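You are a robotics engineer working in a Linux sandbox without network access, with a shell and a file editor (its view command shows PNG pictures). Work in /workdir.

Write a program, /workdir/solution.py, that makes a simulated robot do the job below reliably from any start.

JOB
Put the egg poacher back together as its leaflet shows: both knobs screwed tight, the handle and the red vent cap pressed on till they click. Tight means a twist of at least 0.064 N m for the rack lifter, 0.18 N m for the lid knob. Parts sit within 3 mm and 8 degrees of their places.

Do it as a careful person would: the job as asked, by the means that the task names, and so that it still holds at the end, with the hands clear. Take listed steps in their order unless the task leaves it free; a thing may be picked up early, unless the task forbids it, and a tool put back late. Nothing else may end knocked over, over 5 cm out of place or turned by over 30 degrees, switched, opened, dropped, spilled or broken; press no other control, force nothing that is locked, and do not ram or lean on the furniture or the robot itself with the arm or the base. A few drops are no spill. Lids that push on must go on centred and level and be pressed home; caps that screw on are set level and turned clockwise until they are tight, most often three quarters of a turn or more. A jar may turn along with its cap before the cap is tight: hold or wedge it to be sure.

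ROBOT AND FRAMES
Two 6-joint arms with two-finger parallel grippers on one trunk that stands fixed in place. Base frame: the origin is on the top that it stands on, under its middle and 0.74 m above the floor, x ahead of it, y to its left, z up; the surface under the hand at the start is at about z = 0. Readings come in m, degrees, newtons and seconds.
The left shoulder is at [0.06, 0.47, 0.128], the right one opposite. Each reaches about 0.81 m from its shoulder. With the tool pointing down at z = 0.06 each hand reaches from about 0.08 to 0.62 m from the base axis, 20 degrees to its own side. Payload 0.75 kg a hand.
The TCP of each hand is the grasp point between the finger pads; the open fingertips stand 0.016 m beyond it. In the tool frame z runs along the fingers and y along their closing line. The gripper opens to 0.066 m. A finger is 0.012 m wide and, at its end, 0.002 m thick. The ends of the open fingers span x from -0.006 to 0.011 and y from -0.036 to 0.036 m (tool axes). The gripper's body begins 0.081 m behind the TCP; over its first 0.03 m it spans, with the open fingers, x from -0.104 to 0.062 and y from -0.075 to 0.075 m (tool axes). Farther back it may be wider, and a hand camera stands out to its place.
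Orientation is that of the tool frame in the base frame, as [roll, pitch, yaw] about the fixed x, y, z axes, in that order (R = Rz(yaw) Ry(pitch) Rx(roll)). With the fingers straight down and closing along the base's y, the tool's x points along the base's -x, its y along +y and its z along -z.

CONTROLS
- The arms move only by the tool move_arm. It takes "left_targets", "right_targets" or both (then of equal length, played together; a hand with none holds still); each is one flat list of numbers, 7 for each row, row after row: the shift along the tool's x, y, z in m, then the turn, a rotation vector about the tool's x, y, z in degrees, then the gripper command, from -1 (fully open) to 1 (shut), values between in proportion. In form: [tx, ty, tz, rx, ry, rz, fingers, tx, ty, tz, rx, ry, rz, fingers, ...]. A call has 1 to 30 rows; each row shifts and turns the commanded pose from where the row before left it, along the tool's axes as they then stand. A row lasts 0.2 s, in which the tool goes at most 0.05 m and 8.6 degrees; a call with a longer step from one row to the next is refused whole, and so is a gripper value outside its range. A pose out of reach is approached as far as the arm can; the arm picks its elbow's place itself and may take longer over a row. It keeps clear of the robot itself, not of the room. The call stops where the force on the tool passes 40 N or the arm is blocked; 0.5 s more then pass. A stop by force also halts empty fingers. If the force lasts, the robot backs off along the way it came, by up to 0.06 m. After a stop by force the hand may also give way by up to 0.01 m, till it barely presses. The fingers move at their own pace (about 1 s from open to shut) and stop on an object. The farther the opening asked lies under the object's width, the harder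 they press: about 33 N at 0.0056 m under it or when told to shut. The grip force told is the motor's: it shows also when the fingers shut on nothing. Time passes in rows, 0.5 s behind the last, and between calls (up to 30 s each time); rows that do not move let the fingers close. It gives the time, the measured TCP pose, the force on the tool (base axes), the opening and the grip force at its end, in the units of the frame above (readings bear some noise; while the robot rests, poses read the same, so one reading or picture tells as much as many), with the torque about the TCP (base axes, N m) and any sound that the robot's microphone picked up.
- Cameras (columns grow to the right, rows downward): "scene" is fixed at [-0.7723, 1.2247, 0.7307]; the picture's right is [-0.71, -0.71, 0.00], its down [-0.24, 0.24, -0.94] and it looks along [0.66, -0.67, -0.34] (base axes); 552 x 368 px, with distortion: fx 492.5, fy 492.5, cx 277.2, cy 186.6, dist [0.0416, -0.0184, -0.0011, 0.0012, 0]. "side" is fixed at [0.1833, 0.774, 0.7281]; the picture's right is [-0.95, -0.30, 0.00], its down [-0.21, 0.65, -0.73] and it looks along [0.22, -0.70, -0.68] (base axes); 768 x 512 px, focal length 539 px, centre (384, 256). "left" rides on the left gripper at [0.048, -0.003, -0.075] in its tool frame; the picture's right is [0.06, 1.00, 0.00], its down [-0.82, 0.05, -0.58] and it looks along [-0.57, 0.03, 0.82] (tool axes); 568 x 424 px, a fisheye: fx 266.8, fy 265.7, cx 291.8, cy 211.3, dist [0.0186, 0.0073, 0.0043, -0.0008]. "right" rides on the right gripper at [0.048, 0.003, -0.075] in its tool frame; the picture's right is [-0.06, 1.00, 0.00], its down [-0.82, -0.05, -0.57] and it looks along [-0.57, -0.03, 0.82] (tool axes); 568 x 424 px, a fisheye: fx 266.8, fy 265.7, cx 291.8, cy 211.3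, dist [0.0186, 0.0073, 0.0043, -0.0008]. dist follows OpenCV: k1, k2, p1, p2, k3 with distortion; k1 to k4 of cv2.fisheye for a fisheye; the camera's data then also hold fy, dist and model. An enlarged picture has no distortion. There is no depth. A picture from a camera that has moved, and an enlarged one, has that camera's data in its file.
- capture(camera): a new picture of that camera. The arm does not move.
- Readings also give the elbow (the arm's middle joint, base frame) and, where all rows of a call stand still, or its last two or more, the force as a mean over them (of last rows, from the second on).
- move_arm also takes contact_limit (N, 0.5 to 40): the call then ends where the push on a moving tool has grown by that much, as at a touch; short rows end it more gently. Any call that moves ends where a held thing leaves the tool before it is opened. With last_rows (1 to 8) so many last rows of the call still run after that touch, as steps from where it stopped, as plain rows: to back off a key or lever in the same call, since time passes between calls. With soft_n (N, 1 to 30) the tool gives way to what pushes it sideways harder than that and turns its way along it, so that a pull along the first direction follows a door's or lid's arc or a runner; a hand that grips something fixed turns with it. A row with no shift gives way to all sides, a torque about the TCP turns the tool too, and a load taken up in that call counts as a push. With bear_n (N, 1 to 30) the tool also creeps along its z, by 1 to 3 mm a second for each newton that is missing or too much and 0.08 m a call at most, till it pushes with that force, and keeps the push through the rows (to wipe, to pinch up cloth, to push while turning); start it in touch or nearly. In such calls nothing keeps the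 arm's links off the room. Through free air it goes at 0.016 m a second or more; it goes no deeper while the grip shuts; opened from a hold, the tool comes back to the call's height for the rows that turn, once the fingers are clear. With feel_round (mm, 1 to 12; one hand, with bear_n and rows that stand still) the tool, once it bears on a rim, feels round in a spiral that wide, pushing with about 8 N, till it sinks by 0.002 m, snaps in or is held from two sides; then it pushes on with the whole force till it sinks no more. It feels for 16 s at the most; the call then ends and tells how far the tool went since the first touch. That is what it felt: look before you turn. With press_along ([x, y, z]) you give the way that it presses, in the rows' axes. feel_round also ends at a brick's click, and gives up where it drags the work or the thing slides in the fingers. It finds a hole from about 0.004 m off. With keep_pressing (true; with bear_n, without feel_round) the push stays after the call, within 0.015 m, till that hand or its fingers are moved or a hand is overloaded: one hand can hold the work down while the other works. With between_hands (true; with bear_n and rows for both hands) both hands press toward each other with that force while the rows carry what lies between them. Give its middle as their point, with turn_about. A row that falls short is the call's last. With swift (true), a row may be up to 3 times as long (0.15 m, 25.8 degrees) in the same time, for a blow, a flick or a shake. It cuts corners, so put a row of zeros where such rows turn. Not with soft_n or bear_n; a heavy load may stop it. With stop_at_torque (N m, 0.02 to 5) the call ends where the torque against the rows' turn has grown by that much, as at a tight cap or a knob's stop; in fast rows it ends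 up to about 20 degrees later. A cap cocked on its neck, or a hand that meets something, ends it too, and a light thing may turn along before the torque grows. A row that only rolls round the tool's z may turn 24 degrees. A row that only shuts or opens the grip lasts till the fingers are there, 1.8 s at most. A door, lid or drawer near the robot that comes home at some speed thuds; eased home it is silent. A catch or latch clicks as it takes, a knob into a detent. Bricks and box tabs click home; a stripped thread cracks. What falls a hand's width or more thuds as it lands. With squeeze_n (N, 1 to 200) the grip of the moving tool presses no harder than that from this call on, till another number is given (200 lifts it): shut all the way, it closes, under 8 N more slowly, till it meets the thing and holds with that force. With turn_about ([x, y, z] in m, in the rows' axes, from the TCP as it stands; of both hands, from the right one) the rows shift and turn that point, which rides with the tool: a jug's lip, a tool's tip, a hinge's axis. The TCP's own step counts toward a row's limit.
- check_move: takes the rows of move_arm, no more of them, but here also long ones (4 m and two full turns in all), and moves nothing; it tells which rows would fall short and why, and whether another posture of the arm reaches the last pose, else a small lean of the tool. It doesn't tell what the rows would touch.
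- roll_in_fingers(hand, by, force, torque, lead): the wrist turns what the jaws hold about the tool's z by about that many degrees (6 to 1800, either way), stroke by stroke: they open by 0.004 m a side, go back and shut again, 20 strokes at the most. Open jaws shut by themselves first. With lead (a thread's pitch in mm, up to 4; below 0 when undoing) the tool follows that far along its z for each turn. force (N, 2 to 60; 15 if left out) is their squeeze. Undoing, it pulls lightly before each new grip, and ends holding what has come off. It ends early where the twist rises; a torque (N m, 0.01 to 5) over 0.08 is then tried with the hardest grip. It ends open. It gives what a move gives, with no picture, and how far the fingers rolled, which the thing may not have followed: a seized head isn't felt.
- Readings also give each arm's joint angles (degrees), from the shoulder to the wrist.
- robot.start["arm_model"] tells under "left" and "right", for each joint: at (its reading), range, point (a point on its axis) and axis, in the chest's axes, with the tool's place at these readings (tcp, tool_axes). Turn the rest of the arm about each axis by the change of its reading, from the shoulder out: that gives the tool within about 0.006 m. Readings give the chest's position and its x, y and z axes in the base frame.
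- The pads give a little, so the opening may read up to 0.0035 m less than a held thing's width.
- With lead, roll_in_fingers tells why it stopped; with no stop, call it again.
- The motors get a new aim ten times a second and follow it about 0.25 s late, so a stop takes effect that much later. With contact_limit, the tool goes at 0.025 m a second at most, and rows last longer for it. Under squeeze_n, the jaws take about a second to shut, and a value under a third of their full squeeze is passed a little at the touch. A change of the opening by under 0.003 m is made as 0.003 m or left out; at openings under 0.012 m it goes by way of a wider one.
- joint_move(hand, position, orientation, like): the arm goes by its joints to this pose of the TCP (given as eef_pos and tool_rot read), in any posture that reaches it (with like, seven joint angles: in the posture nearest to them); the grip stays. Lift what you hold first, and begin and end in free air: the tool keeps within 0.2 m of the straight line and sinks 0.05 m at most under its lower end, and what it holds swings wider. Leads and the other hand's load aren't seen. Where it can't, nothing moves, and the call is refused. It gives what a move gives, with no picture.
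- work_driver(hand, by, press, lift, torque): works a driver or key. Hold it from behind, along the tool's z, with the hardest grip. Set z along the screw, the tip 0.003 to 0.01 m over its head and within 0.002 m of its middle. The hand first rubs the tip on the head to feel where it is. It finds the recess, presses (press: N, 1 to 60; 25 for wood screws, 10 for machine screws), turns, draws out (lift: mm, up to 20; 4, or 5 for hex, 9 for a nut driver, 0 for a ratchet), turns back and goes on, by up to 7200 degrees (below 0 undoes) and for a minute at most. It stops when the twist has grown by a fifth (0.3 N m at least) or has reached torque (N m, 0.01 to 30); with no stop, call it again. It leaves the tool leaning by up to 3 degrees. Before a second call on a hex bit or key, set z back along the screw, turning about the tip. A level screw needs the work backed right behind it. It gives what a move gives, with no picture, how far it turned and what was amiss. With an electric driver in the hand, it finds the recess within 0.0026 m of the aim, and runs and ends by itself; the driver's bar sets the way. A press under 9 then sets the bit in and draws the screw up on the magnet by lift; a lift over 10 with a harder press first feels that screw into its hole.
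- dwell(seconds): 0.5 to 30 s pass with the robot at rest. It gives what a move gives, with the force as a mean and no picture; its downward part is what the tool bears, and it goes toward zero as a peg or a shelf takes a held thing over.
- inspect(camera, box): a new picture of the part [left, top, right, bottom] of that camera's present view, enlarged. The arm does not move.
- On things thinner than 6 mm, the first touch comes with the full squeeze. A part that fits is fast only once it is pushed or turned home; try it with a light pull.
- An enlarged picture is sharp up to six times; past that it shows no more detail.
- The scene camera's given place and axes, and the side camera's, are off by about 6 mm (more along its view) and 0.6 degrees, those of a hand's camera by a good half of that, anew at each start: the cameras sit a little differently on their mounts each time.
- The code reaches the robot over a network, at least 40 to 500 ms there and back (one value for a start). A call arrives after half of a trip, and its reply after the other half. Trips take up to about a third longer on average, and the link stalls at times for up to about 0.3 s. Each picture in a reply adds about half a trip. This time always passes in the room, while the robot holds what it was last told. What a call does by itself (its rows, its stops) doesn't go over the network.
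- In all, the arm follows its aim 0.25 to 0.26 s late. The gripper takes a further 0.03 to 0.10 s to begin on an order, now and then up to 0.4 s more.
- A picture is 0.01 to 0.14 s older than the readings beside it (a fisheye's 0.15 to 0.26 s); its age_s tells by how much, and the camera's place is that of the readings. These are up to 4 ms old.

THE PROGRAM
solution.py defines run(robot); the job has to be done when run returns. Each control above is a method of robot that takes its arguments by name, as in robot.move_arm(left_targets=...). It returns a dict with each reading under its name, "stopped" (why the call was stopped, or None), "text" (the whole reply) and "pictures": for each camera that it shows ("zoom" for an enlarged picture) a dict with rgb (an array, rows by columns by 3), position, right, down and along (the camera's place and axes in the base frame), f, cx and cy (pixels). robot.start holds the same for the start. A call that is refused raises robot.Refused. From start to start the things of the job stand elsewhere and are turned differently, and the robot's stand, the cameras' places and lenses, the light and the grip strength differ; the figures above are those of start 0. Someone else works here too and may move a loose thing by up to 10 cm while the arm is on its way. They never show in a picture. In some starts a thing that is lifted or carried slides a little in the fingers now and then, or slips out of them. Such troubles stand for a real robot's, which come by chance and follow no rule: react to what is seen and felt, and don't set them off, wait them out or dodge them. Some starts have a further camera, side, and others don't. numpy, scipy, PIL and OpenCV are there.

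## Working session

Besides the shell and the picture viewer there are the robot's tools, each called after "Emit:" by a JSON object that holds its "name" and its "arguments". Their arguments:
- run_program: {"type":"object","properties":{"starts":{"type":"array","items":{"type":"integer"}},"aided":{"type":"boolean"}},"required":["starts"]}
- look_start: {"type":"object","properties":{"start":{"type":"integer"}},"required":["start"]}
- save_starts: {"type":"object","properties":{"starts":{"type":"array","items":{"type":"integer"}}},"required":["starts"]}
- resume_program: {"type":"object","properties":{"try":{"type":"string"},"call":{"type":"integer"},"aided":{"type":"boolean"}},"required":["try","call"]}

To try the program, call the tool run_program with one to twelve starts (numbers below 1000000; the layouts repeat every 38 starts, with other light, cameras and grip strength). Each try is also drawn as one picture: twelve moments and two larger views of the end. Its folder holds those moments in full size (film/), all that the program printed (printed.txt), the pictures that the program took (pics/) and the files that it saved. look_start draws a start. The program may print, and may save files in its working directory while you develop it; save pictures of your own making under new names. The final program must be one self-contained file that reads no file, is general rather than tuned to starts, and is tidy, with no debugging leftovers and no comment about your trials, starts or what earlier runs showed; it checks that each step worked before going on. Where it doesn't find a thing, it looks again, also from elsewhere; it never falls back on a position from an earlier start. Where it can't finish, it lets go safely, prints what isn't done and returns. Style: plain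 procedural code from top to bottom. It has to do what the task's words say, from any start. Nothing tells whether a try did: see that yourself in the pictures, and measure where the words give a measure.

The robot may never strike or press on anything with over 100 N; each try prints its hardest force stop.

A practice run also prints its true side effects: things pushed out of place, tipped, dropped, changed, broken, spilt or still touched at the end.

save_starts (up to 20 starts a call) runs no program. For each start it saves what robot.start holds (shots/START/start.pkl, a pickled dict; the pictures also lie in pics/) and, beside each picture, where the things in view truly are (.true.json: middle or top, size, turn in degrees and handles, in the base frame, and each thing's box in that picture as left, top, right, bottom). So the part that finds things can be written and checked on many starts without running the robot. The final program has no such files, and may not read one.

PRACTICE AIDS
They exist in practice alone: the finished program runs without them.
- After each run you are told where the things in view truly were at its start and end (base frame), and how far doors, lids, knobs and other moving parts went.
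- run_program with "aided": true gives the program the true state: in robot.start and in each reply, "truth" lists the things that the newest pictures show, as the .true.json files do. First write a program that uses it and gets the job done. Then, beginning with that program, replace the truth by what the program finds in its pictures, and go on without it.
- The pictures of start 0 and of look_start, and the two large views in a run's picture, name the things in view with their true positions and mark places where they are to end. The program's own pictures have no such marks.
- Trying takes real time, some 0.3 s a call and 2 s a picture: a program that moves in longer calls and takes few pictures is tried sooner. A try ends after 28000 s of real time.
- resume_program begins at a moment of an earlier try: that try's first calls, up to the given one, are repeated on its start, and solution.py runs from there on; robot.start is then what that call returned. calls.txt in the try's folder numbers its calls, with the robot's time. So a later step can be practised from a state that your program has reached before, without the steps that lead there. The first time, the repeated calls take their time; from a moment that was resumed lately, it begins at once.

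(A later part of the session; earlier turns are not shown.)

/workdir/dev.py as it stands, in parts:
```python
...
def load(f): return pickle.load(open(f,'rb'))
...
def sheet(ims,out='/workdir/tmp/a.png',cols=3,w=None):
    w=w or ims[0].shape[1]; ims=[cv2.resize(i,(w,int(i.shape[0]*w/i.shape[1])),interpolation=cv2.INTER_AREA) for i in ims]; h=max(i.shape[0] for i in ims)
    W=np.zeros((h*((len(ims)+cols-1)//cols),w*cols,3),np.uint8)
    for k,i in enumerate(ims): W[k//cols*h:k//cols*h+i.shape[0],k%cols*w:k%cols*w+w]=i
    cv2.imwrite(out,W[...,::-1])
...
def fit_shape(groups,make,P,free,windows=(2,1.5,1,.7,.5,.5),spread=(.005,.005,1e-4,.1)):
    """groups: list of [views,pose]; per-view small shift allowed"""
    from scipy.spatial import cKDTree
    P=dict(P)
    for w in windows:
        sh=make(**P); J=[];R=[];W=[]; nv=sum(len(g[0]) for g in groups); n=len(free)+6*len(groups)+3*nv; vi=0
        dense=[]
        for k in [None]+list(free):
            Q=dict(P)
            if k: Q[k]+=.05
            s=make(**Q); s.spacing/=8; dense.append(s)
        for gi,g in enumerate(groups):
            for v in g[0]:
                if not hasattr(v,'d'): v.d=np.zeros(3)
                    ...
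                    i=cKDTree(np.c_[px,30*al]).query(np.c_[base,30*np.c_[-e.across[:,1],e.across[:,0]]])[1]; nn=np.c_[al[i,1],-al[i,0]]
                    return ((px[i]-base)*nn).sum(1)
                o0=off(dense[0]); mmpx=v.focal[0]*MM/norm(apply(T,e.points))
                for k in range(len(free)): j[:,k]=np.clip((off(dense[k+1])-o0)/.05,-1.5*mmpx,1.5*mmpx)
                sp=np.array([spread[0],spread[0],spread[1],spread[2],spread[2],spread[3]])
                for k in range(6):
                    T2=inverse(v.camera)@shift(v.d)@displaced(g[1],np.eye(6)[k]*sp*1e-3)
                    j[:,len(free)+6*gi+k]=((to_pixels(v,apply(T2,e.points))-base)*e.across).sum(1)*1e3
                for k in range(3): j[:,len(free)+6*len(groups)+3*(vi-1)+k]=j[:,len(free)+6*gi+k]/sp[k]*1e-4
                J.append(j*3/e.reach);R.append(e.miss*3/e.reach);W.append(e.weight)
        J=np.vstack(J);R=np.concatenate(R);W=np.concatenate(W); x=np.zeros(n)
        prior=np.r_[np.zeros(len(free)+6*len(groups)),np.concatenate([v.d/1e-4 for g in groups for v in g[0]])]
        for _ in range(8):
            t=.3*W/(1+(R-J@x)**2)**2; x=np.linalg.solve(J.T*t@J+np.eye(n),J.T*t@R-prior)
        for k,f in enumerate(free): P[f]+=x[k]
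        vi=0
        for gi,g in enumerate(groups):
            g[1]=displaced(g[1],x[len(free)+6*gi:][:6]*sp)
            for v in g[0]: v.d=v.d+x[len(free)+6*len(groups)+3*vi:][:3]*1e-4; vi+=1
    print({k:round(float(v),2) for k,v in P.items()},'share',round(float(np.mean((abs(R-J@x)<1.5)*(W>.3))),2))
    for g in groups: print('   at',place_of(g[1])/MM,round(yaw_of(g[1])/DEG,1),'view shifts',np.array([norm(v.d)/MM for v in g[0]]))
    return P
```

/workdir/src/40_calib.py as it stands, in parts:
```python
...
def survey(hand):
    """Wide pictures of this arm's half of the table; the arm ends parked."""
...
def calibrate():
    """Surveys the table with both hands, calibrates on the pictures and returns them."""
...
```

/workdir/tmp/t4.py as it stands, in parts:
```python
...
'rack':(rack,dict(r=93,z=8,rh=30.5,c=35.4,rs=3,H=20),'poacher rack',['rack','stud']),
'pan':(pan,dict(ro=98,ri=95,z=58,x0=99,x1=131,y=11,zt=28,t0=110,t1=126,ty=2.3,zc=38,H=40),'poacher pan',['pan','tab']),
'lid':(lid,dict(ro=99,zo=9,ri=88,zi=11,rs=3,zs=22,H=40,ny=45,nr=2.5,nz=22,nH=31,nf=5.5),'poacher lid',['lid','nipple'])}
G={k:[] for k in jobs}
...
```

View /workdir/tmp/a.png

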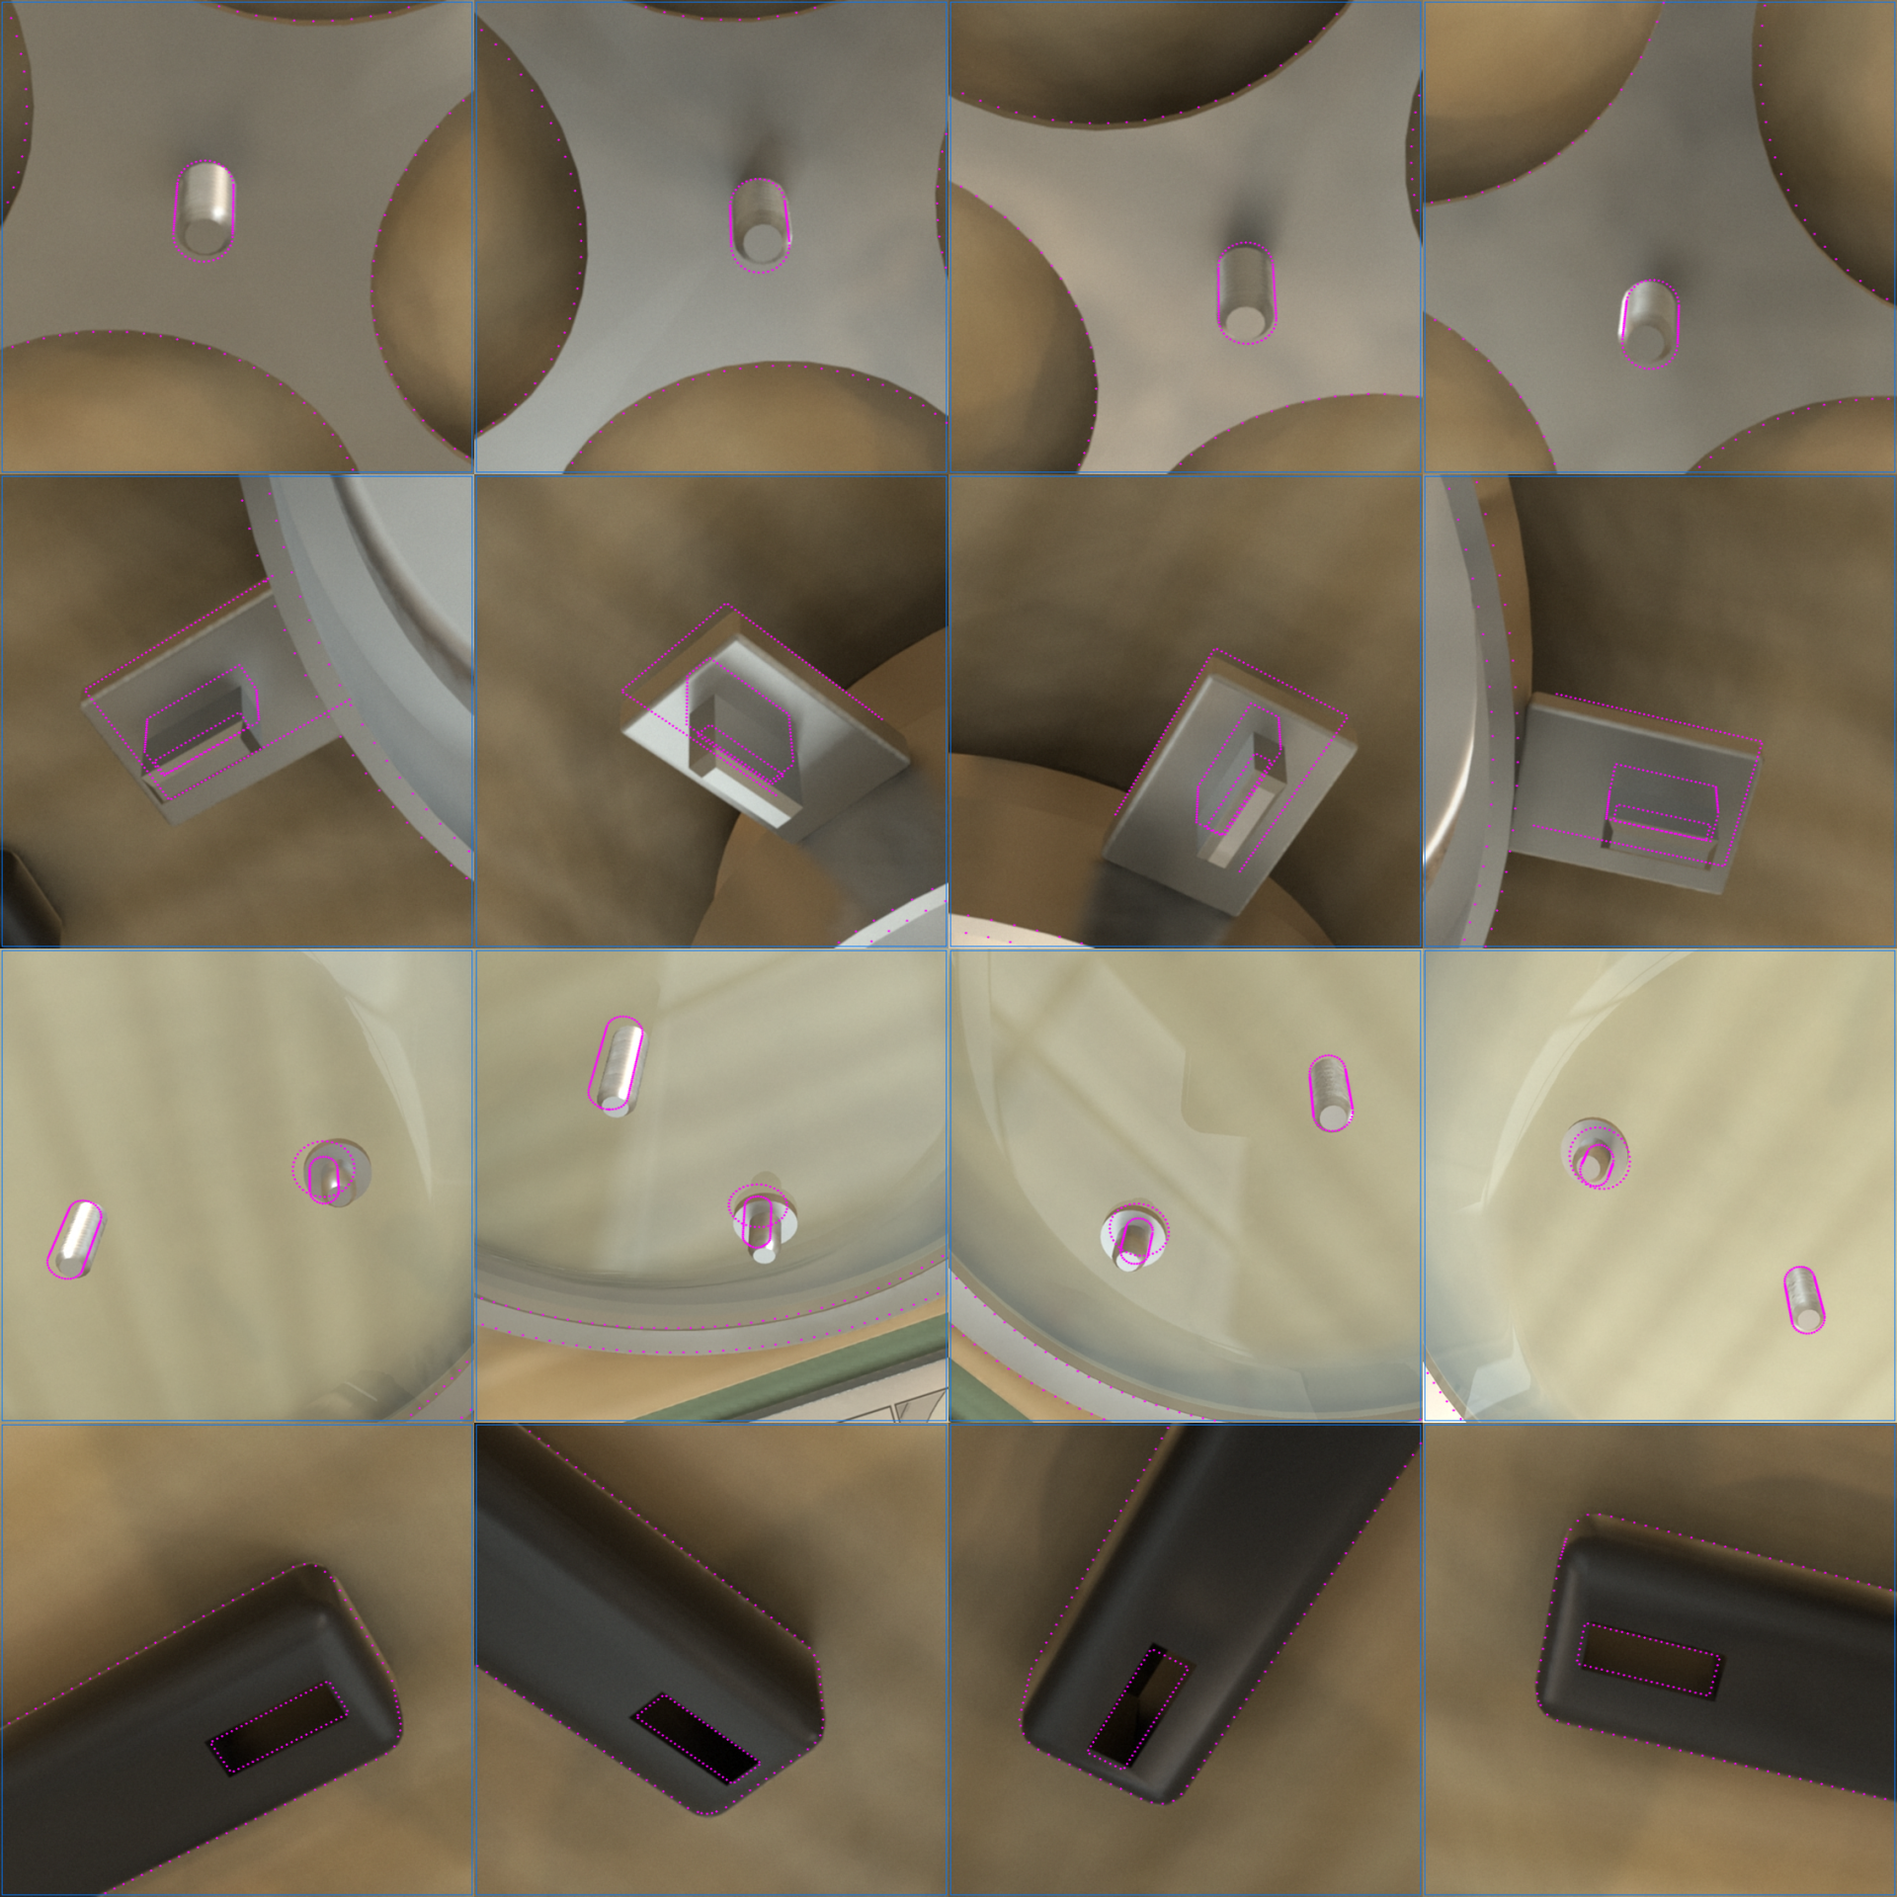

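```bash
cd /workdir && sed -i 's/zt=28,t0=110,t1=126,ty=2.3,zc=38,H=40/zt=34,t0=110,t1=126,ty=2.5,zc=44,H=46/; s/ny=45,nr=2.5,nz=22,nH=31,nf=5.5/ny=46.5,nr=2.7,nz=23.5,nH=33.5,nf=6/; s/ro=98,ri=95,z=58/ro=99,ri=96,z=58/; s/^sheet.*/sheet(ims[16:20]+ims[28:32],cols=4,w=440)/' tmp/t4.py && sed -i 's/n=len(free)+6\*len(groups)+3\*nv; vi=0/n=len(free)+6*len(groups)+3*nv; vi=0; VS=3e-4/; s/\/sp\[k\]\*1e-4/\/sp[k]*VS/; s/v.d\/1e-4/v.d\/VS/; s/\[:3\]\*1e-4; vi/[:3]*VS; vi/' dev.py && python3 tmp/t4.py fit | grep -v '^2'
```

```text
{'L': 74.27, 'W': 11.69, 'H': 17.0, 'f': 3.79, 's0': -68.99, 's1': -51.92, 'sy': 3.02, 'hx': 61.63, 'hr': 3.76} share 0.8
   at [ 414.89 -228.21   13.36] -97.5 view shifts [0.44 0.28 0.3  0.22 0.27 0.21 0.25 0.06]
   at [ 415.46 -293.78   14.92] -96.5 view shifts [0.12 0.56 0.51 0.34 0.43 0.33 0.26 0.66]
{'r': 92.72, 'z': 8.0, 'rh': 30.71, 'c': 35.3, 'rs': 3.0, 'H': 18.54} share 0.89
   at [ 268.35 -249.42   12.3 ] -89.7 view shifts [0.6  0.16 0.31 0.11 0.26 0.36 0.3  0.28]
   at [ 284.38 -247.48   13.39] -90.1 view shifts [0.57 0.39 0.34 0.49 0.36 0.26 0.29 0.47]
{'ro': 98.08, 'ri': 94.88, 'z': 58.0, 'x0': 99.0, 'x1': 130.91, 'y': 11.97, 'zt': 35.48, 't0': 109.93, 't1': 126.34, 'ty': 2.27, 'zc': 43.03, 'H': 43.96} share 0.75
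   at [396.55  16.37  12.67] -89.7 view shifts [0.43 0.78 0.4  0.53 0.45 0.24 0.23 0.59]
   at [414.74  17.26  13.64] -90.1 view shifts [0.57 0.71 0.34 0.91 0.38 0.7  0.3  0.11]
{'ro': 99.13, 'zo': 9.0, 'ri': 88.1, 'zi': 11.01, 'rs': 3.0, 'zs': 23.11, 'H': 39.94, 'ny': 46.14, 'nr': 2.99, 'nz': 24.62, 'nH': 32.09, 'nf': 6.02} share 0.91
   at [402.62 249.54  11.16] -89.7 view shifts [0.94 1.   1.32 0.82 0.79 0.79 0.67 0.93]
   at [419.57 250.62  14.1 ] -90.0 view shifts [0.51 0.19 0.62 0.53 0.7  0.57 0.39 0.64]
```

View /workdir/tmp/a.png

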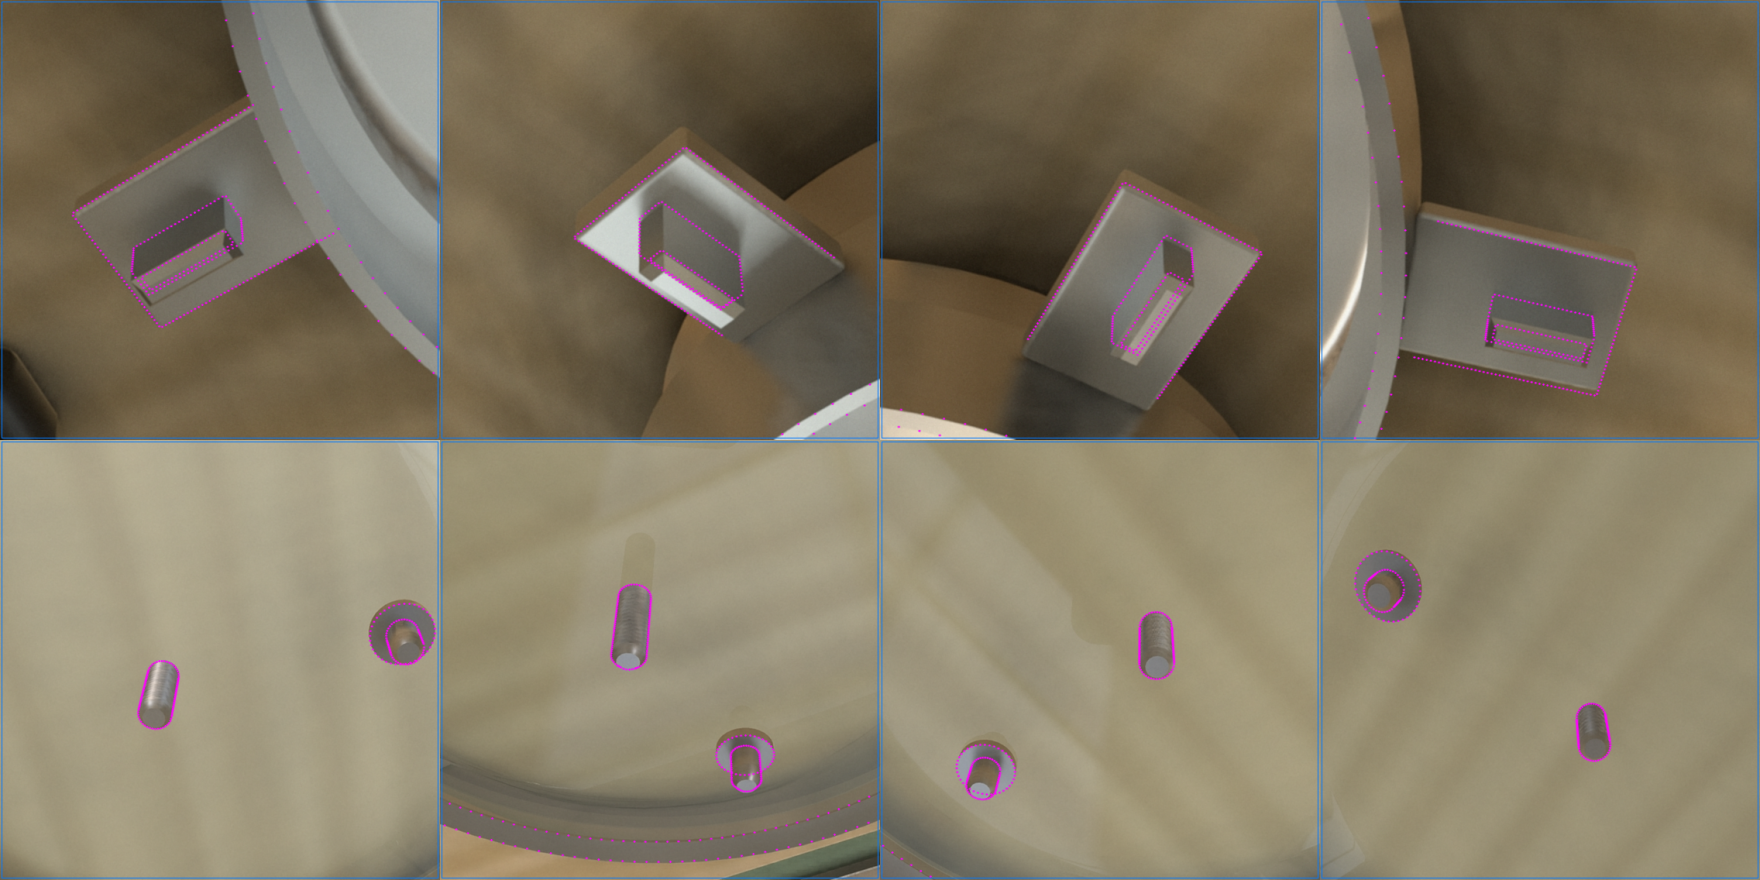

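```bash
cd /workdir
python3 -c "
import pickle
st=pickle.load(open('shots/0/start.pkl','rb')); m=st['arm_model']['left']; print(m['range'],m['at'],st['left_joint angles'])
"; cat > tmp/t5.py <<'EOF'
import sys; sys.path.insert(0,'/workdir')
from dev import *
p=load('runs/006_start0/leaf7.pkl')
import glob
ims=[]
for f in sorted(glob.glob('runs/006_start0/leaf?.pkl')): ims.append(load(f)['rgb'])
sheet(ims,cols=4,w=480)
EOF
python3 tmp/t5.py
```

```text
[[-175.0, 175.0], [-104.0, 70.0], [0.0, 0.0], [2.0, 178.0], [-175.0, 175.0], [-105.0, 126.0], [-175.0, 175.0]] [49.34, 1.8, 0.0, 76.49, 0.02, 102.32, 49.27] [49.3, 1.8, 0.0, 76.5, 0.0, 102.3, 49.3]
```

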